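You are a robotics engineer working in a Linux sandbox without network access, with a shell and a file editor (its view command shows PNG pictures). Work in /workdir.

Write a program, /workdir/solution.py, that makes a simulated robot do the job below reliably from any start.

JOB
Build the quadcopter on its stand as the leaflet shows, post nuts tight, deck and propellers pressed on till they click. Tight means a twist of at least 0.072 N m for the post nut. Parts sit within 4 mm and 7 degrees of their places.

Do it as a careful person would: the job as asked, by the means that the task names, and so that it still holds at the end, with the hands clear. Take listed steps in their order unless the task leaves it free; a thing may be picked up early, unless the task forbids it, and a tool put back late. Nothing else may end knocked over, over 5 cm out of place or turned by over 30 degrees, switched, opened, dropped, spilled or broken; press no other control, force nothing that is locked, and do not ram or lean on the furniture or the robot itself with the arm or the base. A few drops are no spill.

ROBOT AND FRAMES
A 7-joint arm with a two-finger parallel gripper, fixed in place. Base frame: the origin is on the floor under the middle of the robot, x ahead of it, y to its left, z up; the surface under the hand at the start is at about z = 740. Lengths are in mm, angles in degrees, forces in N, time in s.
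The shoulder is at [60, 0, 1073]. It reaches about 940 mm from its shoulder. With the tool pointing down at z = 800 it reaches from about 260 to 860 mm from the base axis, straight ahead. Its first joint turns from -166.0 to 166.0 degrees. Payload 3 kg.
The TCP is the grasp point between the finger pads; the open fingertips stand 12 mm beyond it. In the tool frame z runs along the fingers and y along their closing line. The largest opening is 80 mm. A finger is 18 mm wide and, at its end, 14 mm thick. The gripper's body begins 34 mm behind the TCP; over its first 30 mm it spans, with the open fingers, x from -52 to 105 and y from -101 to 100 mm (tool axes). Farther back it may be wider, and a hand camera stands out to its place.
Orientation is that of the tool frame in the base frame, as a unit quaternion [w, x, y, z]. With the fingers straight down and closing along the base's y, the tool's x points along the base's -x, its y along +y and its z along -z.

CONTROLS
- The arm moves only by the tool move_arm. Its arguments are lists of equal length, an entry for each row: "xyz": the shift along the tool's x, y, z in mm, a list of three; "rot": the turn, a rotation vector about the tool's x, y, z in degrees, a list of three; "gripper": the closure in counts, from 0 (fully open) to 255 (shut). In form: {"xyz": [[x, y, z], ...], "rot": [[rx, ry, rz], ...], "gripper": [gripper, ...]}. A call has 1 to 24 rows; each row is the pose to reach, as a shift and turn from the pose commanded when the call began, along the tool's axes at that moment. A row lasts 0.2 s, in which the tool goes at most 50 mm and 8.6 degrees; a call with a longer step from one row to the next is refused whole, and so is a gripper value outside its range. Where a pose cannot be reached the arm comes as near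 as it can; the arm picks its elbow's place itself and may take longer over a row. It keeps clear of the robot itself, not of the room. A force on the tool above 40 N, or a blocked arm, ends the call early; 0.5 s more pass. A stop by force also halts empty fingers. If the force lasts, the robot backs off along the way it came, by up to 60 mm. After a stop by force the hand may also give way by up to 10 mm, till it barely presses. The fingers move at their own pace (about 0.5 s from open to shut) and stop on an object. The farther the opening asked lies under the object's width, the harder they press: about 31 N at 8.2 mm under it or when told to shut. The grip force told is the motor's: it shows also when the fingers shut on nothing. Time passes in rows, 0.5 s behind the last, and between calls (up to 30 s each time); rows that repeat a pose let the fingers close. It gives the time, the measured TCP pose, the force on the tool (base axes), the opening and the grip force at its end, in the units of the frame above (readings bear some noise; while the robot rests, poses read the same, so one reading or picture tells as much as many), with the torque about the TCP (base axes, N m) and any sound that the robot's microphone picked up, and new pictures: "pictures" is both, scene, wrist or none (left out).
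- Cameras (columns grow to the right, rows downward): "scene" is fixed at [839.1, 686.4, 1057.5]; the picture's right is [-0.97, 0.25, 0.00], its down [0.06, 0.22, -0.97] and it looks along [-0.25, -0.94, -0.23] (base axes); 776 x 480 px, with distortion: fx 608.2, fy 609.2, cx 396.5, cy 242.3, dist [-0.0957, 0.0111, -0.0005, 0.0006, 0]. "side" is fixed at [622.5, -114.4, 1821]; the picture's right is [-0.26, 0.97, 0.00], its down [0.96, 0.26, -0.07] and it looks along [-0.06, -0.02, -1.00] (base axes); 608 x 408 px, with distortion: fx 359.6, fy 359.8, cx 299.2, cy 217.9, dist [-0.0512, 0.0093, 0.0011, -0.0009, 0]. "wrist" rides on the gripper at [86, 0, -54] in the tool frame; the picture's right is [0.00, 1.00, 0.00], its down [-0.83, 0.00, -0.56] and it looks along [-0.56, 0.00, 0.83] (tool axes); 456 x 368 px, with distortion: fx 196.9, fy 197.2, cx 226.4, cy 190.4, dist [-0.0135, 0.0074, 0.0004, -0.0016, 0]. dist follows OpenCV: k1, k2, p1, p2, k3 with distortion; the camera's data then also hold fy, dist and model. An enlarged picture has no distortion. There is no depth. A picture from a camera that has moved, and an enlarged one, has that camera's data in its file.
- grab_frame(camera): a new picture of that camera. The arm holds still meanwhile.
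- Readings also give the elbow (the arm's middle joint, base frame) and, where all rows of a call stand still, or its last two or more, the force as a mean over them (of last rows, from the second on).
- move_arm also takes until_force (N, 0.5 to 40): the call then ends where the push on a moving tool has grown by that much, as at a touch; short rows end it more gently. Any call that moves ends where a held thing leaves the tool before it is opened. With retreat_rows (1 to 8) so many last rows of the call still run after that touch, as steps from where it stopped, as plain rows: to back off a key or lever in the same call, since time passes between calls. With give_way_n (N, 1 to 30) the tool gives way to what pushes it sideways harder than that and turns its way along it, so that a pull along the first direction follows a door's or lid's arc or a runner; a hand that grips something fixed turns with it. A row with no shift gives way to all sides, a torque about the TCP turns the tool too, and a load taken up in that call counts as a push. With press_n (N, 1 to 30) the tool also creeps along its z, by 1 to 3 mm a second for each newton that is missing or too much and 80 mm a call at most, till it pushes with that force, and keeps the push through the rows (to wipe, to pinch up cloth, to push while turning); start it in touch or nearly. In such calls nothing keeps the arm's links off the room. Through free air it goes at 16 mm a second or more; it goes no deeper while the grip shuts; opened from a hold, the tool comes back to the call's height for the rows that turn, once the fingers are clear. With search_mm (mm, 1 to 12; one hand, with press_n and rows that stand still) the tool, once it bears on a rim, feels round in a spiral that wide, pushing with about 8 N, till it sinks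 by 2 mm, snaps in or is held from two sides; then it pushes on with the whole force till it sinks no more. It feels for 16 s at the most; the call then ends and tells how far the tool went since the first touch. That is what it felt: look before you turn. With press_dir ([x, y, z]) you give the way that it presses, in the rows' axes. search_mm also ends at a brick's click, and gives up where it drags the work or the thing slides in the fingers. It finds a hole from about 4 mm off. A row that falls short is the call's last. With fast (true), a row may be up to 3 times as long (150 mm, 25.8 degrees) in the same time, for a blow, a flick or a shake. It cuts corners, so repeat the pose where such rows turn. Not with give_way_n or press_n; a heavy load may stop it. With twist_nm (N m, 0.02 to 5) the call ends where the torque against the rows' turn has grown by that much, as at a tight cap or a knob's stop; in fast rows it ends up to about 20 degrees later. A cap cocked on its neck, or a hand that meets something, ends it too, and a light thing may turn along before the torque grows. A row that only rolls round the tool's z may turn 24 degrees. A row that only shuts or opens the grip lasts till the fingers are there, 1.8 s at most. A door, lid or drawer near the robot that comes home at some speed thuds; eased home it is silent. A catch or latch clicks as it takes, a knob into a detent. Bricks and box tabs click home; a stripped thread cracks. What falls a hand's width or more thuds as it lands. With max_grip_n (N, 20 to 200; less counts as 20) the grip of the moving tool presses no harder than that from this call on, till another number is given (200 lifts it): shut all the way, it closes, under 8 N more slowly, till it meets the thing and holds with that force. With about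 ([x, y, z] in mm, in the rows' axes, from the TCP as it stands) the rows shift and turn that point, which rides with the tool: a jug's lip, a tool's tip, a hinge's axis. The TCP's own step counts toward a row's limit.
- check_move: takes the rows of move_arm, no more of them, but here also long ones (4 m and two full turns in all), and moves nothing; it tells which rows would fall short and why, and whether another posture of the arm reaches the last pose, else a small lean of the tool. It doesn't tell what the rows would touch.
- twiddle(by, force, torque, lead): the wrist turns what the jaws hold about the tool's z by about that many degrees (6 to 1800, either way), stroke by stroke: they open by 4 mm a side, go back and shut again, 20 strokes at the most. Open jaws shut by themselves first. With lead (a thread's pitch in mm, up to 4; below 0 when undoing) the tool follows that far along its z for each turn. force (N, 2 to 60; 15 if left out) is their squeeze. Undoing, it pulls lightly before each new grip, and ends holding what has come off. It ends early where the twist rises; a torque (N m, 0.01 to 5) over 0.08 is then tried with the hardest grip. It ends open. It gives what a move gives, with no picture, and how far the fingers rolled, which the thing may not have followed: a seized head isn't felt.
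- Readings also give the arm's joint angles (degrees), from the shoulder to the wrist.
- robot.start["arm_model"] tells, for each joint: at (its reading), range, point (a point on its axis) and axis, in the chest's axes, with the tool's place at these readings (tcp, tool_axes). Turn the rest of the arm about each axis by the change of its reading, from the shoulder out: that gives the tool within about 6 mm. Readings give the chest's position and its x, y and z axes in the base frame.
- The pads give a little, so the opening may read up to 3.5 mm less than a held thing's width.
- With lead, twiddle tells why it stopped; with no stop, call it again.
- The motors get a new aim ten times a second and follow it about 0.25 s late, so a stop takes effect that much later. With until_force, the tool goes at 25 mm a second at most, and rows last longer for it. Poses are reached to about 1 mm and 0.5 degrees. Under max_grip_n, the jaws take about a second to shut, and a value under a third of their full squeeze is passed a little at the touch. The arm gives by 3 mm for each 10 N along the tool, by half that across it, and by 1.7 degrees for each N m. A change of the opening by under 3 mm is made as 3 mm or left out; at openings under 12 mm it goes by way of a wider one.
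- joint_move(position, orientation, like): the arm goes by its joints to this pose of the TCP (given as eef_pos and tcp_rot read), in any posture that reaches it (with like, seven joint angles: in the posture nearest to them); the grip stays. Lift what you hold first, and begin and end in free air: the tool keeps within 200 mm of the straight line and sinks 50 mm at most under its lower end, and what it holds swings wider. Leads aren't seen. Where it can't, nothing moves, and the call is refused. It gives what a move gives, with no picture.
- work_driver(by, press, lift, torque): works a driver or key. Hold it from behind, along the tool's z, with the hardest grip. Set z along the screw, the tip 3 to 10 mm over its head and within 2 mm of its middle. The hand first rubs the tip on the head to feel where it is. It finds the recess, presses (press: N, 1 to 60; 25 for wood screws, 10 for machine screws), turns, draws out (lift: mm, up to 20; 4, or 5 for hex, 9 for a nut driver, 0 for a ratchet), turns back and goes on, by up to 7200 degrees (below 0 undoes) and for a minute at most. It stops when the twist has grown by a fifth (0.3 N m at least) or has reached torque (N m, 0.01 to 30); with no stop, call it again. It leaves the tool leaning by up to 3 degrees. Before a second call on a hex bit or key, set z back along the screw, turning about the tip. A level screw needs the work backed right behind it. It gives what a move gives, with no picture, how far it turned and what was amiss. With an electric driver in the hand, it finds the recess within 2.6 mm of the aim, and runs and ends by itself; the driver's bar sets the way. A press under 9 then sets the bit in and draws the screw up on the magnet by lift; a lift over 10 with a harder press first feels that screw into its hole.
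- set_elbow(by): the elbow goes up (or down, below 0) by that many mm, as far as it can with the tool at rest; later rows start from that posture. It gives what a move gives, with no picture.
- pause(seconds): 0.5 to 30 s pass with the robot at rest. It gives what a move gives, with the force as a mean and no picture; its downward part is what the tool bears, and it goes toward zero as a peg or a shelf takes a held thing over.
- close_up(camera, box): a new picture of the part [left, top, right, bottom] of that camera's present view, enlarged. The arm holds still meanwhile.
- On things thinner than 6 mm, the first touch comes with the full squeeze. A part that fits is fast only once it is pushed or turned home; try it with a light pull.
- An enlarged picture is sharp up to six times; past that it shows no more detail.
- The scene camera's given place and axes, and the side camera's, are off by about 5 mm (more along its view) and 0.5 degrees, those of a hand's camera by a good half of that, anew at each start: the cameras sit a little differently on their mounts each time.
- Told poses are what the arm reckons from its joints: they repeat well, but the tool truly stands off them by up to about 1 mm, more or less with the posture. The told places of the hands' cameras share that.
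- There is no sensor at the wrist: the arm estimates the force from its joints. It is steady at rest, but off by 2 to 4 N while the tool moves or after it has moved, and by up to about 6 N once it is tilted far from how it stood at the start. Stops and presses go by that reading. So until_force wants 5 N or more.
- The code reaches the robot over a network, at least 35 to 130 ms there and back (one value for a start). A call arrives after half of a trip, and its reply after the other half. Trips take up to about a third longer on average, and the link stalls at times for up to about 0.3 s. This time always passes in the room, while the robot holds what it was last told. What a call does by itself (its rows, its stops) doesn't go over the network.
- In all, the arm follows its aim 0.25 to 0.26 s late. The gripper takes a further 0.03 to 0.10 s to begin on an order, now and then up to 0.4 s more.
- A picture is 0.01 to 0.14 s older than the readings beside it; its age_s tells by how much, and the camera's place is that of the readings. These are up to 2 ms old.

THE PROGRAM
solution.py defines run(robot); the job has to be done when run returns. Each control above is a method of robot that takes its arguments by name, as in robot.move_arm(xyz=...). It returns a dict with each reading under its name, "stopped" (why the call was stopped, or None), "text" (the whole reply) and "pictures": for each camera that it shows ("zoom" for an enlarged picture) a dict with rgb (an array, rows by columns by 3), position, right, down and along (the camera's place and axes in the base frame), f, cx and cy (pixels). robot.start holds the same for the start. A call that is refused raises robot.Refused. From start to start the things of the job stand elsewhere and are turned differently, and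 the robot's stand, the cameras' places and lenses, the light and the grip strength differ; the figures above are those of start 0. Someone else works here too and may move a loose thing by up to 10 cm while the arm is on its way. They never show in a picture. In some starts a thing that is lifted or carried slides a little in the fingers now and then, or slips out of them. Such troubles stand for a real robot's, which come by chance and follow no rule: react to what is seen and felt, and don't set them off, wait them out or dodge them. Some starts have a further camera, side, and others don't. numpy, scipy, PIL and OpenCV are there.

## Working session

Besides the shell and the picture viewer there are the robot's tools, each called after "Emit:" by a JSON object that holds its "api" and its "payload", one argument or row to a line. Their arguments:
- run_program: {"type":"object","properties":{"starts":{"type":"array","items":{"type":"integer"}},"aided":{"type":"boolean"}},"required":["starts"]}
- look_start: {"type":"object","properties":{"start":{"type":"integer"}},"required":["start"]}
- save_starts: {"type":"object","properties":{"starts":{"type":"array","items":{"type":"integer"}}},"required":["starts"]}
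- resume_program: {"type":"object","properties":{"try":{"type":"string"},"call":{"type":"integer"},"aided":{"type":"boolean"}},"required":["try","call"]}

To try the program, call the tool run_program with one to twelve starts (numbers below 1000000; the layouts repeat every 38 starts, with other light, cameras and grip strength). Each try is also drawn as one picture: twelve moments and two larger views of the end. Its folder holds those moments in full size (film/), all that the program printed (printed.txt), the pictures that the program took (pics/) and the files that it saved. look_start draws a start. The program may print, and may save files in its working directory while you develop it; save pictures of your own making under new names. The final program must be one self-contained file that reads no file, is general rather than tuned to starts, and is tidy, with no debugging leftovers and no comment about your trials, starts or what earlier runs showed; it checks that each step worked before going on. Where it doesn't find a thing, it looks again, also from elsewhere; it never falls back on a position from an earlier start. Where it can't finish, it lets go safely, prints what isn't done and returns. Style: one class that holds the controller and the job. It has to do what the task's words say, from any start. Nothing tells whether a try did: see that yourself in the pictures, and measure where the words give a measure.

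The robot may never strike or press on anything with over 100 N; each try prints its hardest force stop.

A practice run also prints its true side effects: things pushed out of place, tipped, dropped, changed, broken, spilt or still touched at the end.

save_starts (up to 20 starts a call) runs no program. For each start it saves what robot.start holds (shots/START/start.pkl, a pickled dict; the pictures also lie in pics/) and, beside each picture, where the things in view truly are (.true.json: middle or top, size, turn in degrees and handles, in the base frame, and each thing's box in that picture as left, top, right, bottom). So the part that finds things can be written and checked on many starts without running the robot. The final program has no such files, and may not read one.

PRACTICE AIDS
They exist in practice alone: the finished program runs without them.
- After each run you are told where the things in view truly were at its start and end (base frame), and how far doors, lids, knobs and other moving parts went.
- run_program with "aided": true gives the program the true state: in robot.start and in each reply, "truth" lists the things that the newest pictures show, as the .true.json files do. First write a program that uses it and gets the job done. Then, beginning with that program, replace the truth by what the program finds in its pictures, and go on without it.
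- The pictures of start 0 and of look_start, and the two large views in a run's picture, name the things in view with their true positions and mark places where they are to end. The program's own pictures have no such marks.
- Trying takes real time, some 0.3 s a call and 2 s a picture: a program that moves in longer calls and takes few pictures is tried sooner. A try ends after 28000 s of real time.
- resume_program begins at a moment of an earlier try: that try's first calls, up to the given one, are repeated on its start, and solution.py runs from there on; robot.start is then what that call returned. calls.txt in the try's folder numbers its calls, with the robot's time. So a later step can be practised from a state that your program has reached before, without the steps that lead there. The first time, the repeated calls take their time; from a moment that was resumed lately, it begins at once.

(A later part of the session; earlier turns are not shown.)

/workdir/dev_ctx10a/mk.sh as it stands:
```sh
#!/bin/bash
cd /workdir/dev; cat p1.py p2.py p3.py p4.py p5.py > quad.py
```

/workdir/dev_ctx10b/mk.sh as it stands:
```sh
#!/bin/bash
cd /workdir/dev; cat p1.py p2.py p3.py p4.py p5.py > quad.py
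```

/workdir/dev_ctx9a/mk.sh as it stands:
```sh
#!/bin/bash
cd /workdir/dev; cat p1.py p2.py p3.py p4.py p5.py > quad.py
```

```bash
cd /workdir; sed -n 1,330p dev/p2.py
```

```text
# ---------------------------------------------------------------- the robot and the kit

TABLE = 740.0
DOWN = pose(pitch=180)
TIP = np.array([0.0, 0.0, 12.0])
# The first joint's true limit to the left, where the arm meets the post on the robot's own stand.
LEFTMOST = 116.0
MAT_COLOUR = np.array([130.0, 152.0, 170.0])
# The cells of the bench's map, and the middles of the pictures that cover it, in the stand's axes (x to its front).
CELL = 4.0
GRID = np.mgrid[-560:400:CELL, -660:660:CELL, 0:1].transpose(1, 2, 3, 0)[:, :, 0]
OVERVIEW = np.array([(90, -310), (90, 0), (90, 310), (-160, 310), (-160, 0), (-160, -310)])

# Ranges of hue, saturation and value once the picture is balanced on the blue mat.
COLOURS = {
    "red": [((342, 373), (0.33, 1), (45, 999))],
    "orange": [((13, 32), (0.6, 1), (100, 999))],
    "brass": [((36, 70), (0.55, 1), (35, 999)), ((45, 70), (0.25, 1), (50, 999))],
    "wood": [((24, 50), (0.28, 0.64), (70, 999))],
    "green": [((105, 163), (0.27, 1), (35, 999))],
    "teal": [((165, 197), (0.4, 1), (35, 999))],
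    "blue": [((214, 250), (0.4, 1), (45, 999))],
    "mat": [((180, 240), (0.08, 0.5), (55, 999))],
    "table": [((20, 58), (0.2, 0.85), (40, 999))],
    "white": [((0, 360), (0, 0.11), (135, 999)), ((0, 120), (0, 0.2), (135, 999))],
    "grey": [((0, 360), (0, 0.25), (45, 135))],
    "black": [((0, 360), (0, 0.26), (0, 104)), ((0, 360), (0, 0.14), (0, 140)), ((0, 360), (0, 1), (0, 34))],
    "steel": [((0, 360), (0, 0.16), (0, 999))],
    "label": [((0, 360), (0, 0.17), (0, 999)), ((0, 360), (0, 0.3), (0, 70))],
}

# The hand without its fingers, as boxes (x0, x1, y0, y1, z0, z1) in the tool's axes.
HAND = np.array([(-24, 24, -102, 102, -60, -34), (-32, 32, -104, 104, -115, -50), (-53, -24, -21, 21, -90, -44),
                 (70, 108, -16, 16, -90, -49), (24, 80, -8, 8, -105, -62), (-50, 50, -50, 50, -270, -100),
                 (-88, 0, -88, 45, -160, -108)], float)
HAND_CORNERS = np.array([corner for sides in HAND.reshape(-1, 3, 2) for corner in itertools.product(*sides)])

# An upright nut's pose in the axes of one that lies on its side.
NUT_ON_SIDE = pose(z=7, pitch=90) @ pose(z=-8)
SHAPES = {"plate": plate_shape(), "red arm": arm_shape("red"), "black arm": arm_shape("black"),
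          "power board": power_shape(), "nut": nut_shape(), "lying nut": moved(NUT_ON_SIDE, nut_shape()),
          "camera": camera_shape(), "autopilot": autopilot_shape(), "deck": deck_shape(), "battery": battery_shape(),
          "white propeller": propeller_shape("white", -1), "orange propeller": propeller_shape("orange", 1)}
COUNTS = {"red arm": 2, "black arm": 2, "nut": 4, "lying nut": 4, "white propeller": 2, "orange propeller": 2}

# For each part, by the last word of its name: the grips to fit it with, and further ones that only serve to shift it.
ROUND, LEANS = range(0, 360, 30), (0, 15, -15, 30, -28, 42)
GRIPS = {
    "plate": grips(55.8, (-3, 0.2), (0, 12, -12, 24, -24), leans=LEANS),
    "arm": grips(14.2, (1.2,), leans=LEANS),
    "board": crosswise(grips(53.9, (-2.5, 0.2), (0, 8, -8))),
    "nut": grips(14, (4,), yaws=ROUND),
    "lying nut": grips(14, (0.8,), (4,), (0,), (45,)),
    "camera": grips(19.1, (10.2,)),
    "autopilot": crosswise(grips(53.8, (-2.5, 0.2), (0, 8, -8))),
    "deck": grips(33.6, (5.2,)),
    "battery": grips(26.2, (13.6,), (0, 10, -10)) + grips(59.4, (13.6,), yaws=SIDES),
    "propeller": grips(14, (2,), leans=(0, 15, -15, 30)),
}
SHIFTS = {
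    "plate": (grips(55.8, (-3, 0.2), (0, 24, -24, 45, -45), leans=LEANS)
              + crosswise(grips(44.1, (6,), (20, -20), leans=LEANS))
              + grips(27.4, (4.5,), (48,), leans=LEANS) + grips(27.4, (4.5,), (48,), SIDES, LEANS)),
    "arm": grips(27.2, (8,), (54.9,), ROUND, LEANS) + grips(14.2, (0.8,), leans=LEANS),
    "board": grips(53.9, (-2.5, 0.2), yaws=QUARTERS, leans=LEANS),
    "nut": grips(14, (4, 9), yaws=ROUND, leans=LEANS),
    "lying nut": grips(14, (1.5, 4), (0, -5, 5), leans=LEANS) + grips(28.1, (1.5, 4), (6,), SIDES, LEANS),
    "camera": grips(19.1, (6, 13), leans=LEANS) + grips(28, (9,), (4.5,), SIDES, LEANS),
    "autopilot": grips(53.8, (-2.5, 0.2), yaws=QUARTERS, leans=LEANS),
    "deck": grips(33.6, (5.2,), (0, 15, -15), leans=LEANS) + grips(67.4, (2,), yaws=SIDES, leans=LEANS),
    "battery": grips(26.2, (10,), (0, 15, -15), leans=LEANS) + grips(59.4, (12,), yaws=SIDES, leans=LEANS),
    "propeller": grips(14, (2, 5), leans=LEANS) + grips(14, (7.9,)),
}

# The thick middles at which parts that have tipped over are rolled back.
HUBS = {"arm": (54.9, 0, 11), "propeller": (0, 0, 7)}

# How far above its seat a part first meets its guides.
ENTRY = {"plate": 7, "arm": 16, "board": 12, "nut": 9, "camera": 8.5, "autopilot": 12, "deck": 5, "battery": 12.5,
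         "propeller": 8.5}
# How far above its seat a first touch may leave a part, and from how high it may be let go.
SHORT = {"nut": 6.6, "deck": 3.2, "propeller": 4.5}
DROP = {"arm": 4.5}
# How far the hand stays above a grip or a seat on its way there, and the heights over the table at which it may travel.
HOVER = 45.0
LEVELS = (0, 75, 90, 110, 140, 170, 250, 330)
# The height of the face on which a part is pressed home.
PRESS_FACE = {"deck": 3.5, "propeller": 13.6}
# The twists asked of a nut, call by call: 0.072 N m is tight, and a weak grip may slip at the higher ones.
TWISTS = (0.1, 0.1, 0.1, 0.09, 0.082)
# The pitch of the posts' thread, and the least turn that runs a nut down.
PITCH, RUN_DOWN = 0.7, 1700
# Ways to look at a spot, as (slant of the line of sight, lean of the tool), and first guesses of how a part may lie.
AIMS = [(3, 15), (15, 10), (28, 0), (38, 0), (38, -15), (50, -25)]
LIES = [np.eye(4), pose(z=10), pose(z=5, roll=12), pose(z=5, roll=-12), pose(z=5, pitch=8), pose(z=5, pitch=-8),
        pose(z=3, roll=25), pose(z=3, roll=-25)]
# The turns that lay a part on each of its six sides, in four headings.
WAYS_UP = Rotation.create_group("O")


def family(kind):
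    return kind if kind in GRIPS else kind.split()[-1]


def guises(kind):
    """The kinds under which a part may be seen."""
    return ("lying nut", "nut") if kind.endswith("nut") else (kind,)


class Setback(Exception):
    """A step did not work out."""


class Refusal(Setback):
    """The robot would not carry out an order, or has no way to."""


class Stuck(Exception):
    """The job cannot go on."""


class QuadcopterBuilder:
    """The controller of the arm and its camera, and the job."""

    def __init__(self, robot):
        self.robot = robot
        start = robot.start
        self.note(start)
        self.opening = 80.0
        arm = start["arm_model"]
        self.arm = {key: np.array(arm[key], float) for key in ("at", "range", "point", "axis")}
        self.arm["axis"] /= norm(self.arm["axis"], axis=1)[:, None]
        self.arm["point"] += start["chest position"]
        self.arm["range"][0, 1] = LEFTMOST
        self.arm["tool"] = self.frame(np.add(arm["tcp"], start["chest position"]), arm["tool_axes"])
        self.shoulder = self.arm["point"][0]
        wide = start["pictures"]["wrist"]
        self.wide = {"f": wide["f"], "centre": np.array([wide["cx"], wide["cy"]]), "size": wide["rgb"].shape[1::-1]}
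        self.eye = inv(self.tool) @ self.frame(wide["position"], [wide[k] for k in ("right", "down", "along")])
        self.mount = np.eye(4)
        self.gains = np.ones(3)
        self.models = {kind: model_of(shape) for kind, shape in SHAPES.items()}
        self.models["stand"] = model_of(stand_shape(), 3.0)
        self.patterns = {kind: pattern_of(shape, 2.0) for kind, shape in SHAPES.items()}
        self.patterns["stand"] = pattern_of(stand_shape(), 5.0)
        self.models["stack"] = model_of(plate_shape() + around(QUARTERS, moved(pose(20, 20, 10), nut_shape())))
        self.models["leaflet"] = model_of(bar([(0, 0), (-185, 0), (-185, 260)], 210, None), 6.0)
        self.models["pads"] = pads_model()
        self.stand = None
        self.table = TABLE
        self.scenery = np.zeros((0, 3))
        self.regions = {}
        self.leaflet = None
        self.loose = []
        self.built = []
        self.held = None
        self.clicked = False
        self.balked = []
        self.random = np.random.default_rng(0)
        self.offsets = itertools.cycle([(0, 0), (-40, 50), (30, -50)])

    # ------------------------------------------------------------ kinematics

    @staticmethod
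    def frame(position, axes):
        T = np.eye(4)
        T[:3, :3], T[:3, 3] = Rotation.from_matrix(np.array(axes, float).T).as_matrix(), position
        return T

    def forward(self, joints):
        """The tool's pose, and a point and the axis of each joint."""
        T, points, axes = np.eye(4), [], []
        for point, axis, angle in zip(self.arm["point"], self.arm["axis"], np.radians(joints - self.arm["at"])):
            points.append(apply(T, point))
            axes.append(T[:3, :3] @ axis)
            turn = np.eye(4)
            turn[:3, :3] = cv2.Rodrigues(axis * angle)[0]
            turn[:3, 3] = point - turn[:3, :3] @ point
            T = T @ turn
        return T @ self.arm["tool"], np.array(points), np.array(axes)

    def bearing(self, point):
        return np.degrees(np.arctan2(point[1] - self.shoulder[1], point[0] - self.shoulder[0]))

    def posture(self, goal, seed=None, spare=1.0):
        """Joint angles with the elbow up that reach a pose and keep off the joints' limits, or None."""
        low, high = (self.arm["range"] + spare * np.array([8, 6, 8, 4, 12, 8, 10])[:, None] * (1, -1)).T
        middle, free = (low[6] + high[6]) / 2, [0, 1, 3, 4, 5, 6]
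        bearing = self.bearing(apply(goal, (0, 0, -200)))
        joints = np.array([bearing, 20, 0, 110, 0, 50, bearing - yaw_of(goal)]) if seed is None else seed.copy()
        for _ in range(25):
            T, points, axes = self.forward(joints)
            miss = np.r_[goal[:3, 3] - T[:3, 3], 300 * cv2.Rodrigues(goal[:3, :3] @ T[:3, :3].T)[0].ravel()]
            if norm(miss) < 0.3:
                if seed is None:
                    joints[6] = middle + wrap(joints[6] - middle)
                return joints if np.all((joints > low) & (joints < high)) else None
            J = np.c_[np.cross(axes, T[:3, 3] - points), 300 * axes].T[:, free]
            step = np.degrees(np.linalg.solve(J.T @ J + 100 * np.eye(6), J.T @ miss))
            joints[free] += step * min(1.0, 25 / np.abs(step).max())
        return None

    # ------------------------------------------------------------ room for the hand

    def obstacles(self, but=None):
        """Points on everything that the hand must keep off."""
        things = self.loose + self.built + ([] if self.stand is None else [{"kind": "stand", "pose": self.stand}])
        return np.vstack([self.scenery] + [self.cloud(thing) for thing in things if thing is not but])

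    def room(self, tool, opening, cloud, carried=False, fingers=True):
        """The gap between the hand at a pose and the nearest of some points; below zero where they meet."""
        half = opening / 2
        boxes = [HAND]
        if fingers:
            for y0, y1, x, z0, z1 in ((0, 14, 9, -34, 12), (0, 20, 10.5, -34, -6), (0, 26, 10.5, -34, -14)):
                boxes.append([(-x, x, half + y0, half + y1, z0, z1), (-x, x, -half - y1, -half - y0, z0, z1)])
        if carried and self.held:
            corners = apply(self.held["pose"], self.models[self.held["kind"]]["corners"])
            boxes.append([np.c_[corners.min(0), corners.max(0)].ravel()])
        boxes = np.vstack(boxes).reshape(-1, 3, 2)
        local = apply(inv(tool), cloud)
        gap = 30.0
        local = local[np.all((local > boxes[..., 0].min(0) - gap) & (local < boxes[..., 1].max(0) + gap), axis=1)]
        for sides in boxes:
            near = local[local[:, 2] < sides[2, 1] + gap]
            beyond = np.maximum(sides[:, 0] - near, near - sides[:, 1])
            gap = (norm(np.maximum(beyond, 0), axis=1) + np.minimum(beyond.max(1), 0)).min(initial=gap)
        return min(gap, apply(tool, HAND_CORNERS)[:, 2].min() - self.table)

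    # ------------------------------------------------------------ motion

    def note(self, reply):
        """Keep the readings of a reply."""
        w, x, y, z = reply["tcp_rot"]
        self.tool = self.frame(reply["eef_pos"], Rotation.from_quat([x, y, z, w]).as_matrix().T)
        self.joints = np.array(reply["joint angles"], float)
        self.width = reply["gripper_width"]
        self.force = np.array(reply["wrist_force"], float)
        self.rested = False
        return reply

    def command(self, name, **arguments):
        """Give an order and keep the readings. Notices a catch that takes or pops, and a part that gets away."""
        try:
            reply = self.note(getattr(self.robot, name)(**arguments))
        except self.robot.Refused as why:
            raise Refusal(f"an order was refused: {why}")
        heard = str(reply.get("heard"))
        self.clicked = (self.clicked or "snap" in heard or "click" in heard) and "pop" not in heard
        if self.held and ("left the tool" in str(reply["stopped"]) or self.width < self.held["width"] - 5):
            held, self.held = self.held, None
            place = self.tool @ held["pose"]
            place = pose(*place[:2, 3], self.table, yaw_of(place))
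            self.loose.append({"kind": held["kind"], "pose": place, "fallen": True})
            self.jaws(min(80.0, held["width"] + 5))
            raise Setback(f"the {held['kind']} slipped out of the fingers")
        return reply

    def rows(self, steps, **options):
        """One call of move_arm, through shifts and turns in the tool's axes."""
        closure = int(round(np.clip(255 * (1 - self.opening / 80), 0, 255)))
        steps = np.array(steps, float)
        return self.command("move_arm", xyz=steps[:, :3].tolist(), rot=steps[:, 3:].tolist(),
                            gripper=[closure] * len(steps), **options)

    def glide(self, goal, stride=35.0, **options):
        """Go to a pose along a straight line. With a force limit the move may end at a touch."""
        while True:
            step = step_of(inv(self.tool) @ goal)
            count = int(max(norm(step[:3]) / stride, norm(step[3:]) / 7)) + 1
            reply = self.rows([step * (k + 1) / count for k in range(min(count, 24))], **options)
            if reply["stopped"] and "until_force" not in options:
                raise Setback("a move was stopped: " + reply["stopped"])
            if count <= 24 or reply["stopped"]:
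                return reply

    def settle(self, goal, within=0.25):
        """Go to a pose and take out what is left of the error."""
        for _ in range(4):
            self.glide(goal, 20.0)
            miss = step_of(inv(self.tool) @ goal)
            if norm(miss[:3]) < within and norm(miss[3:]) < within:
                return
        if norm(miss[:3]) > 2 or norm(miss[3:]) > 2:
            raise Setback("the arm does not reach a pose")

    def jaws(self, opening):
        """Open or shut the fingers; once more if a force halts them."""
        if opening != self.opening:
            self.opening = opening
            if self.rows([np.zeros(6)] * 3)["stopped"]:
                self.rows([np.zeros(6)] * 3)

    def swing(self, joints):
        """Go to a posture by the joints, in pieces that stay near a straight line; short ones with a part in hand."""
        first = self.joints.copy()
        pieces = int(np.abs(joints - first)[:6].max() / (25 if self.held else 50)) + 1
        for k in range(1, pieces + 1):
            aim = first + (joints - first) * k / pieces
            T = self.forward(aim)[0]
            x, y, z, w = Rotation.from_matrix(T[:3, :3]).as_quat()
            reply = self.command("joint_move", position=T[:3, 3].tolist(), orientation=[w, x, y, z], like=aim.tolist())
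            if reply["stopped"]:
                raise Setback("a move was stopped: " + reply["stopped"])

    def is_clear(self, stops, cloud):
        """Whether the hand and what it holds keep well off some points on the way through some postures."""
        way = (joints for a, b in zip(stops, stops[1:])
               for joints in np.linspace(a, b, int(np.abs(b - a).max() / 6) + 3)[1:])
        return all(self.room(self.forward(joints)[0], self.width, cloud, carried=True) > 22 for joints in way)

    def travel(self, goal):
        """Go to a pose in free air by the lowest way that is clear; failing that, with the arm drawn up between."""
        cloud = self.obstacles()
        for detour, level in itertools.product((False, True), LEVELS):
            start, end = (raised(T, max(0, self.table + level - T[2, 3])) for T in (self.tool, goal))
            first, last = self.posture(start, self.joints, 0.3), self.posture(end, None, 0.3)
            if first is None:
                start, first = self.tool, self.joints
            if last is None:
                continue
            drawn_up = [np.array([joints[0], 0, 0, 110, 0, 70, joints[6]]) for joints in (first, last) if detour]
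            if self.is_clear([first, *drawn_up, last], cloud):
                with contextlib.suppress(Refusal):
                    if start[2, 3] > self.tool[2, 3] + 1:
                        self.glide(start)
                    for joints in [*drawn_up, last]:
                        self.swing(joints)
```

```bash
cd /workdir; sed -n 330,625p dev/p2.py; cat dev/droprun.py; cat dev/stub.py
```

```text
                        self.swing(joints)
                    if end[2, 3] > goal[2, 3] + 1:
                        self.glide(goal)
                    return
        raise Refusal("no clear way to a pose")

    # ------------------------------------------------------------ pictures

    def shoot(self, points=None, margin=0.0):
        """An enlarged picture from the hand camera of the space around some points, or of its whole view."""
        if not self.rested:
            self.command("pause", seconds=1.0)
            self.rested = True
        size = np.array(self.wide["size"], float)
        middle, half = size / 2, size / 2
        if points is not None:
            local = apply(inv(self.tool @ self.eye @ self.mount), np.atleast_2d(points))
            pixels, spread = project(self.wide, local), margin * self.wide["f"] / np.maximum(local[:, 2:], 30)
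            low, high = np.clip((pixels - spread).min(0), 0, size), np.clip((pixels + spread).max(0), 0, size)
            half = size / 2 * max(((high - low) / size).max(), 1 / 6)
            middle = np.clip((low + high) / 2, half, size - half)
        corners = [int(v) for v in (*(middle - half), *(middle + half))]
        picture = self.robot.close_up(camera="wrist", box=corners)["pictures"]["zoom"]
        told = self.frame(picture["position"], [picture[k] for k in ("right", "down", "along")])
        reading, self.tool = self.tool, told @ inv(self.eye)
        smooth = cv2.GaussianBlur(picture["rgb"].astype(np.float32), (0, 0), 0.7)
        held = [{**self.held, "pose": self.tool @ self.held["pose"]}] if self.held else []
        return {"smooth": smooth, "tone": np.log(smooth + 25), "told": told, "f": picture["f"], "masks": {},
                "centre": np.array([picture["cx"], picture["cy"]]), "tool": self.tool, "reading": reading,
                "width": self.width, "held": held}

    def viewpoint(self, point, distance, yaw, slant, lean=0.0):
        """The tool pose from which the camera sees a point at a distance and slant, with the tool leaning so."""
        tool = pose(yaw=yaw, pitch=lean) @ DOWN
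        sight = apply(pose(yaw=yaw, pitch=-slant), (0, 0, -distance))
        tool[:3, 3] = np.asarray(point) - sight - tool[:3, :3] @ self.eye[:3, 3]
        return tool

    def look_down(self, point, distance, aims, away=0, views=()):
        """Bring the camera over a point by the first (slant, lean) aim that has room.

        It is turned by about an angle from its heading, and from the headings of some earlier views.
        """
        cloud, yaw = self.obstacles(), yaw_of(self.tool)
        used = np.array([0] + [round(yaw_of(view["tool"]) - yaw) for view in views])
        turns = sorted(range(-180, 180, 30), key=lambda turn: abs(np.abs(wrap(turn - used)).min() - away))
        for (slant, lean), turn in itertools.product(aims, turns):
            tool = self.viewpoint(point, distance, yaw + turn, slant, lean)
            joints = self.posture(tool) if self.room(tool, self.width, cloud, carried=True) > 25 else None
            if joints is not None and abs(joints[6] - self.joints[6]) < 200:
                with contextlib.suppress(Refusal):
                    return self.travel(tool)
        raise Setback("no place to look from")

    def balance(self, view):
        """Set the colour gains so that the mat, the bluest large thing in a picture, has its known colour."""
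        pixels = view["smooth"][::3, ::3].reshape(-1, 3)
        pixels = pixels[pixels.min(1) > 60]
        if len(pixels) > 500:
            order = np.argsort(pixels[:, 2] / pixels[:, 0])
            self.gains = MAT_COLOUR / np.median(pixels[order[int(0.75 * len(order)):int(0.95 * len(order))]], axis=0)
            view["masks"] = {}

    def mask(self, view, colour):
        """Where a picture shows a colour; never on the fingers."""
        masks = view["masks"]
        if not masks:
            masks["hsv"] = cv2.cvtColor((view["smooth"] * self.gains).astype(np.float32), cv2.COLOR_RGB2HSV)
            masks["fingers"] = np.zeros(view["smooth"].shape[:2], np.uint8)
            for points, _ in finger_shape(view["width"]):
                outline = project(view, apply(inv(view["told"] @ self.mount) @ view["tool"], points))
                cv2.fillConvexPoly(masks["fingers"], cv2.convexHull(outline.astype(np.int32)), 1)
        if colour not in masks:
            hue, saturation, value = cv2.split(masks["hsv"])
            found = np.zeros(hue.shape, bool)
            for (h0, h1), (s0, s1), (v0, v1) in COLOURS[colour]:
                found |= (((hue - h0) % 360 <= h1 - h0) & (saturation >= s0) & (saturation <= s1)
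                          & (value >= v0) & (value <= v1))
            masks[colour] = cv2.GaussianBlur((found & (masks["fingers"] == 0)).astype(np.float32), (0, 0), 0.8)
        return masks[colour]

    def ground(self, view, pixels, height):
        """Where the rays of some pixels meet a level plane."""
        camera = view["told"] @ self.mount
        rays = np.c_[(pixels - view["centre"]) / view["f"], np.ones(len(pixels))] @ camera[:3, :3].T
        return camera[:3, 3] + rays * ((height - camera[2, 3]) / np.minimum(rays[:, 2], -0.05))[:, None]

    # ------------------------------------------------------------ finding by colour

    def likeness(self, pattern, view, spots, level, count=70):
        """How well a pattern fits a picture at spots (x, y of its anchor, and yaw), from 0 to 1."""
        world = inv(view["told"] @ self.mount).astype(np.float32)
        spots = np.asarray(spots, np.float32)
        cos, sin = np.cos(np.radians(spots[:, 2:])), np.sin(np.radians(spots[:, 2:]))

        def share(points, image):
            x, y, z = (points[:count] - (*pattern["anchor"][:2], -level)).astype(np.float32).T
            X, Y = spots[:, :1] + cos * x - sin * y, spots[:, 1:2] + sin * x + cos * y
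            u, v, w = (row[0] * X + row[1] * Y + (row[2] * z + row[3]) for row in world[:3])
            scale = np.float32(view["f"]) / np.maximum(w, 1)
            u, v = u * scale + np.float32(view["centre"][0]), v * scale + np.float32(view["centre"][1])
            return np.concatenate([cv2.remap(image, u[k:k + 30000], v[k:k + 30000], cv2.INTER_LINEAR).mean(1)
                                   for k in range(0, len(u), 30000)])

        inside = np.prod([(0.08 + 0.92 * share(points, self.mask(view, colour))) ** weight
                          for weight, (colour, points) in zip(pattern["weights"], pattern["groups"].items())], axis=0)
        return inside * (1 - share(pattern["ring"], self.mask(view, next(iter(pattern["groups"])))))

    def spot(self, name, view, allowed=None, most=4, known=()):
        """The best places of a pattern in a picture, apart from known things, as (likeness, pose on the table)."""
        pattern, level = self.patterns[name], self.table
        cell, anchor = pattern["cell"], pattern["anchor"]
        main_colour = self.mask(view, next(iter(pattern["groups"]))) > 0.6
        rows, columns = np.nonzero(main_colour & ~grown(self.outline(view, known), 2))
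        places = self.ground(view, np.c_[columns, rows], level + anchor[2])
        if allowed is not None:
            places = places[allowed(places)]
        places = np.unique(np.round(places[:, :2] / (1.7 * cell)), axis=0) * 1.7 * cell
        if not len(places):
            return []
        spots = np.c_[np.repeat(places, 45, axis=0), np.tile(np.arange(0, 360, 8), len(places))]
        spots = spots[np.argsort(-self.likeness(pattern, view, spots, level, 12))[:4000]]
        spots = spots[np.argsort(-self.likeness(pattern, view, spots, level))]
        middle = complex(*(pattern["middle"] - anchor)[:2])
        found = []
        while len(spots) and len(found) < most:
            middles = spots[:, 0] + 1j * spots[:, 1] + middle * np.exp(1j * np.radians(spots[:, 2]))
            found.append(max((self.polish(pattern, view, middles[0], spots[0, 2] + turn, level) for turn in QUARTERS),
                             key=lambda item: item[0]))
            spots = spots[np.abs(middles - middles[0]) > 8 * cell]
        return sorted(found, key=lambda item: -item[0])

    def polish(self, pattern, view, middle, yaw, level):
        """The best place of a pattern near a guess of its middle (as x + iy) and yaw."""
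        moves = np.array(list(itertools.product((0, -1, 1), repeat=3))) * (pattern["cell"], pattern["cell"], 4)
        best, lever = np.array([middle.real, middle.imag, yaw]), complex(*(pattern["anchor"] - pattern["middle"])[:2])
        for size in (1, 1, 1, 0.5, 0.5, 0.25):
            tries = best + size * moves
            anchors = tries[:, 0] + 1j * tries[:, 1] + lever * np.exp(1j * np.radians(tries[:, 2]))
            scores = self.likeness(pattern, view, np.c_[anchors.real, anchors.imag, tries[:, 2]], level)
            best = tries[scores.argmax()]
        return float(scores.max()), pose(*best[:2], level, best[2]) @ pose(*-pattern["middle"][:2])

    # ------------------------------------------------------------ measuring by edges

    def visible(self, model, T, view, blockers=()):
        """The edge points of a model that a picture should show. Blockers are things that may hide them."""
        camera = view["told"] @ self.mount
        local = inv(camera) @ T
        points, index = model["points"], showing(model, inv(local)[:3, 3])
        pixels = project(view, apply(local, points[index]))
        index = index[((pixels > 4) & (pixels < np.array(view["tone"].shape[1::-1]) - 5)).all(1)]
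        screens = [(planes_of(finger_shape(view["width"] + 1.6)), view["tool"], 0.7)]
        screens += [(self.models[other["kind"]]["hulls"], other["pose"], -0.12) for other in blockers]
        screens += [(self.models[other["kind"]]["hulls"], other["pose"], 0.7) for other in view["held"]]
        for hulls, place, margin in screens:
            back = inv(place)
            index = index[~hidden(hulls, apply(back @ T, points[index]), apply(back, camera[:3, 3]), margin)]
        return index

    @staticmethod
    def nearest_edges(view, pixels, across, reach):
        """For each pixel, the offset along a direction to the most likely edge, and that edge's strength."""
        offsets = np.arange(-np.ceil(reach) - 2, np.ceil(reach) + 2.5)
        line = pixels[:, None] + offsets[None, :, None] * across[:, None]
        along = across[:, None, ::-1] * (1, -1)
        profile = sum(cv2.remap(view["tone"], (line + k * along).astype(np.float32), None, cv2.INTER_LINEAR,
                                borderMode=cv2.BORDER_REPLICATE) for k in (-1.5, 0, 1.5)) / 3
        slope = norm(profile[:, 2:] - profile[:, :-2], axis=2)
        before, here, after = slope[:, :-2], slope[:, 1:-1], slope[:, 2:]
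        strength = here * ((here >= before) & (here > after))
        best = np.arange(len(pixels)), (np.sqrt(strength) * np.exp(-(offsets[2:-2] / reach) ** 2)).argmax(1)
        bend = np.minimum(before[best] - 2 * here[best] + after[best], -1e-6)
        return offsets[2:-2][best[1]] + np.clip((before[best] - after[best]) / bend / 2, -0.5, 0.5), strength[best]

    def fit(self, model, T, views, slack, reaches=(2, 1.3, 0.8, 0.5, 0.35), blockers=(), play=()):
        """Fit a model's pose to the edges in pictures, within reaches that shrink from pass to pass.

        slack tells how far the pose may be off along and about its own axes. With such a play of the camera's
        mount, that is fitted too. Returns the pose and the share of the model's edges that the pictures show there.
        """
        jobs = [(view, self.visible(model, T, view, blockers)) for view in views]
        jobs = [(view, index) for view, index in jobs if len(index) > 8]
        if not jobs:
            return T, 0.0
        prior = 0.5 / np.maximum(np.r_[slack, play], 1e-3) ** 2
        total = np.zeros(len(prior))
        for reach in reaches:
            blocks = []
            for view, index in jobs:
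                local = inv(view["told"] @ self.mount) @ T
                points = apply(local, model["points"][index])
                pixels = project(view, points)
                along = project(view, points + 0.1 * model["along"][index] @ local[:3, :3].T) - pixels
                across = along[:, ::-1] * (1, -1) / (norm(along, axis=1)[:, None] + 1e-9)
                scale = view["f"] / np.median(points[:, 2])
                offset, strength = self.nearest_edges(view, pixels, across, max(2.0, reach * scale))
                pull = np.c_[across, -np.sum(across * points[:, :2], axis=1) / points[:, 2]] * view["f"] / points[:, 2:]
                own = pull @ local[:3, :3]
                rates = [own, np.radians(np.cross(model["points"][index], own))]
                rates += [-pull, -np.radians(np.cross(points, pull))] if play else []
                blocks.append((np.hstack(rates) / scale, offset / scale, model["weight"][index],
                               np.clip((strength - 0.03) / 0.15, 0, 1),
                               np.full(len(index), max(0.5 / scale, reach / 4))))
            J, miss, weight, strength, spread = (np.concatenate(column) for column in zip(*blocks))
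            step = np.zeros(len(prior))
            for loose in (2, 2, 1, 1, 1):
                trust = weight * strength / (1 + ((miss - J @ step) / spread / loose) ** 2) ** 2
                step = np.linalg.solve(J.T @ (J * trust[:, None]) + np.diag(prior),
                                       J.T @ (trust * miss) - prior * total)
            total += step
            T = T @ nudge(step)
            if play:
                self.mount = self.mount @ nudge(step[6:])
        shown = (np.abs(miss - J @ step) < 2.5 * spread) * np.minimum(2 * strength, 1)
        return T, float(weight @ shown / weight.sum())

    def best_fit(self, model, guesses, *how):
        """The fit that the pictures show best, out of those from several first guesses."""
        return max((self.fit(model, guess, *how) for guess in guesses), key=lambda item: item[1])

    # ------------------------------------------------------------ getting to know the bench

    def find_stand(self):
        """Scan the room from above until the stand shows. Returns a picture of it."""
        self.glide(raised(self.tool, max(0, TABLE + 330 - self.tool[2, 3])))
        first = np.clip(self.bearing(self.tool[:3, 3]), -25, 70)
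        bearings = sorted((-105, -65, -25, 15, 55, 95, 135), key=lambda bearing: abs(bearing - first))
        in_reach = lambda points: norm(points[:, :2] - self.shoulder[:2], axis=1) < 800
        for radius, bearing in itertools.product((480, 620), bearings):
            point = apply(pose(*self.shoulder[:2], TABLE, bearing), (radius, 0, 0))
            joints = self.posture(self.viewpoint(point, 420, bearing, 10, 18))
            if joints is None:
                continue
            with contextlib.suppress(Refusal):
                self.swing(joints)
            view = self.shoot()
            self.balance(view)
            for score, place in self.spot("stand", view, lambda p: in_reach(p) & (norm(p - point, axis=1) < 420), 1):
                if score < 0.4:
                    continue
                with contextlib.suppress(Setback):
                    self.look_down(place[:3, 3], 400, [(10, 15), (25, 0)])
                view = self.shoot(place[:3, 3], 200)
                self.balance(view)
                for score, place in self.spot("stand", view, in_reach, 1):
                    place, shown = self.fit(self.models["stand"], place, [view], (5, 5, 0, 0, 0, 3), (6, 4, 3, 2, 1.5))
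                    if score > 0.5 and shown > 0.5:
                        self.stand = place
                        return [view]
        raise Setback("the stand is not to be seen")

    def calibrate(self, views):
        """See the stand from several sides, and fit the camera's mount: its aim by that, its place by the fingers."""
        model, centre = self.models["stand"], apply(self.stand, (0, 0, 15))
        corners = apply(self.stand, model["corners"])
        for turn, distance, slant, lean in ((-95, 230, 22, 0), (-30, 300, 38, 0), (30, 210, 15, 10), (100, 240, 22, 0),
                                            (185, 220, 20, 0)):
            tool = self.viewpoint(centre, distance, self.bearing(centre) + turn, slant, lean)
            if self.posture(tool) is not None:
                self.travel(tool)
                views = views + [self.shoot(corners, 6)]
        misses = [step_of(inv(view["reading"] @ self.eye) @ view["told"]) for view in views]
        self.eye = self.eye @ nudge(np.mean(misses, axis=0))
        view = self.see_pads()
        for _ in range(3):
            self.fit_pads(view, [(0, 0, 0)])
            self.stand, shown = self.fit(model, self.stand, views, (5, 5, 5, 0.2, 0.2, 3), (5, 4, 3, 2, 1.5, 1, 0.7),
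                                         play=(0, 0, 0, 1, 1, 1))
        if shown < 0.45:
            raise Setback("the stand does not look as it should")
        self.table = self.stand[2, 3]

    def see_pads(self):
        """A picture in which the open fingers' pads stand out against the bench, and are found."""
        for away in (0, 90, 180):
            self.look_down(self.stand[:3, 3], 170, [(50, 0), (40, 0), (28, 0)], away)
            view = {**self.shoot(apply(self.tool, [(0, -50, 4), (0, 50, 4)]), 14), "width": 200}
            if self.fit_pads(view, itertools.product((-5, -2.5, 0, 2.5, 5), (-5, -2.5, 0, 2.5, 5), (-8, -4, 0, 4, 8))):
                return view
        raise Setback("the fingers do not show well")

    def fit_pads(self, view, shifts):
        """Shift the camera's mount so that the pads show where they are. Tells whether they were found."""
        camera = view["told"] @ self.mount
        guesses = [camera @ pose(*shift) @ inv(camera) @ view["tool"] for shift in shifts]
        T, shown = self.best_fit(self.models["pads"], guesses, [view], (3, 3, 3, 0.6, 0, 0.6),
                                 (2.5, 1.7, 1, 0.6, 0.4, 0.3))
        if shown > 0.8:
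            self.mount = inv(view["told"]) @ view["tool"] @ inv(T) @ camera
        return shown > 0.8

"""the whole job, with parts dropped on purpose now and then"""
from droptest import *
def test(robot,p=0.3,kinds=None,most=99):
    n=int(os.getcwd().split('start')[-1]); rng=np.random.default_rng(n); done=set(); ins=Dev.insert; drops=[]
    def insert(b,base,off):
        k=len(b.built); kind=b.held['kind']
        chance=p*(1.5 if family(kind) in('arm','propeller') else 1)
        if k in done or len(drops)>=most or (done.add(k) or rng.random()>chance): return ins(b,base,off)
        top=max([b.cloud(x)[:,2].max() for x in b.built]+[b.table+28]); seat=base['pose']@off
        for _ in range(50):
            xy=rng.uniform(-1,1,2)*(85,115)
            place=pose(*apply(b.stand,(*xy,0))[:2],top+rng.uniform(25,45),yaw_of(seat)+rng.uniform(-50,50)); tool=place@inv(b.held['pose'])
            if b.posture(tool) is not None: break
        b.log('== DROP',kind,xy); drops.append(kind)
        b.travel(tool); b.command('pause',seconds=0.5)
        held,b.held=b.held,None; P=b.tool@held['pose']; b.jaws(min(80,held['width']+20))
        b.loose.append({'kind':kind,'pose':pose(*P[:2,3],b.table,yaw_of(P)),'fallen':True})
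        raise Setback('DROPPED '+kind)
    Dev.insert=insert
    Dev.report=lambda s,why: (s.log('SETBACK',why),s.save(f'back{s.n}'))
    whole(robot); print(len(drops),'drops')
import sys; sys.path.insert(0,'/workdir/dev')
from devrun import *
def run(robot): whole(robot)
```

```bash
cd /workdir; dev/mk.sh; cp dev/quad.py solution.py; cp dev/quad.py solution_029.py.bak; awk 'length>120' solution.py | head; python3 -c "import ast;ast.parse(open('solution.py').read())"
```

```text
(no output)
```

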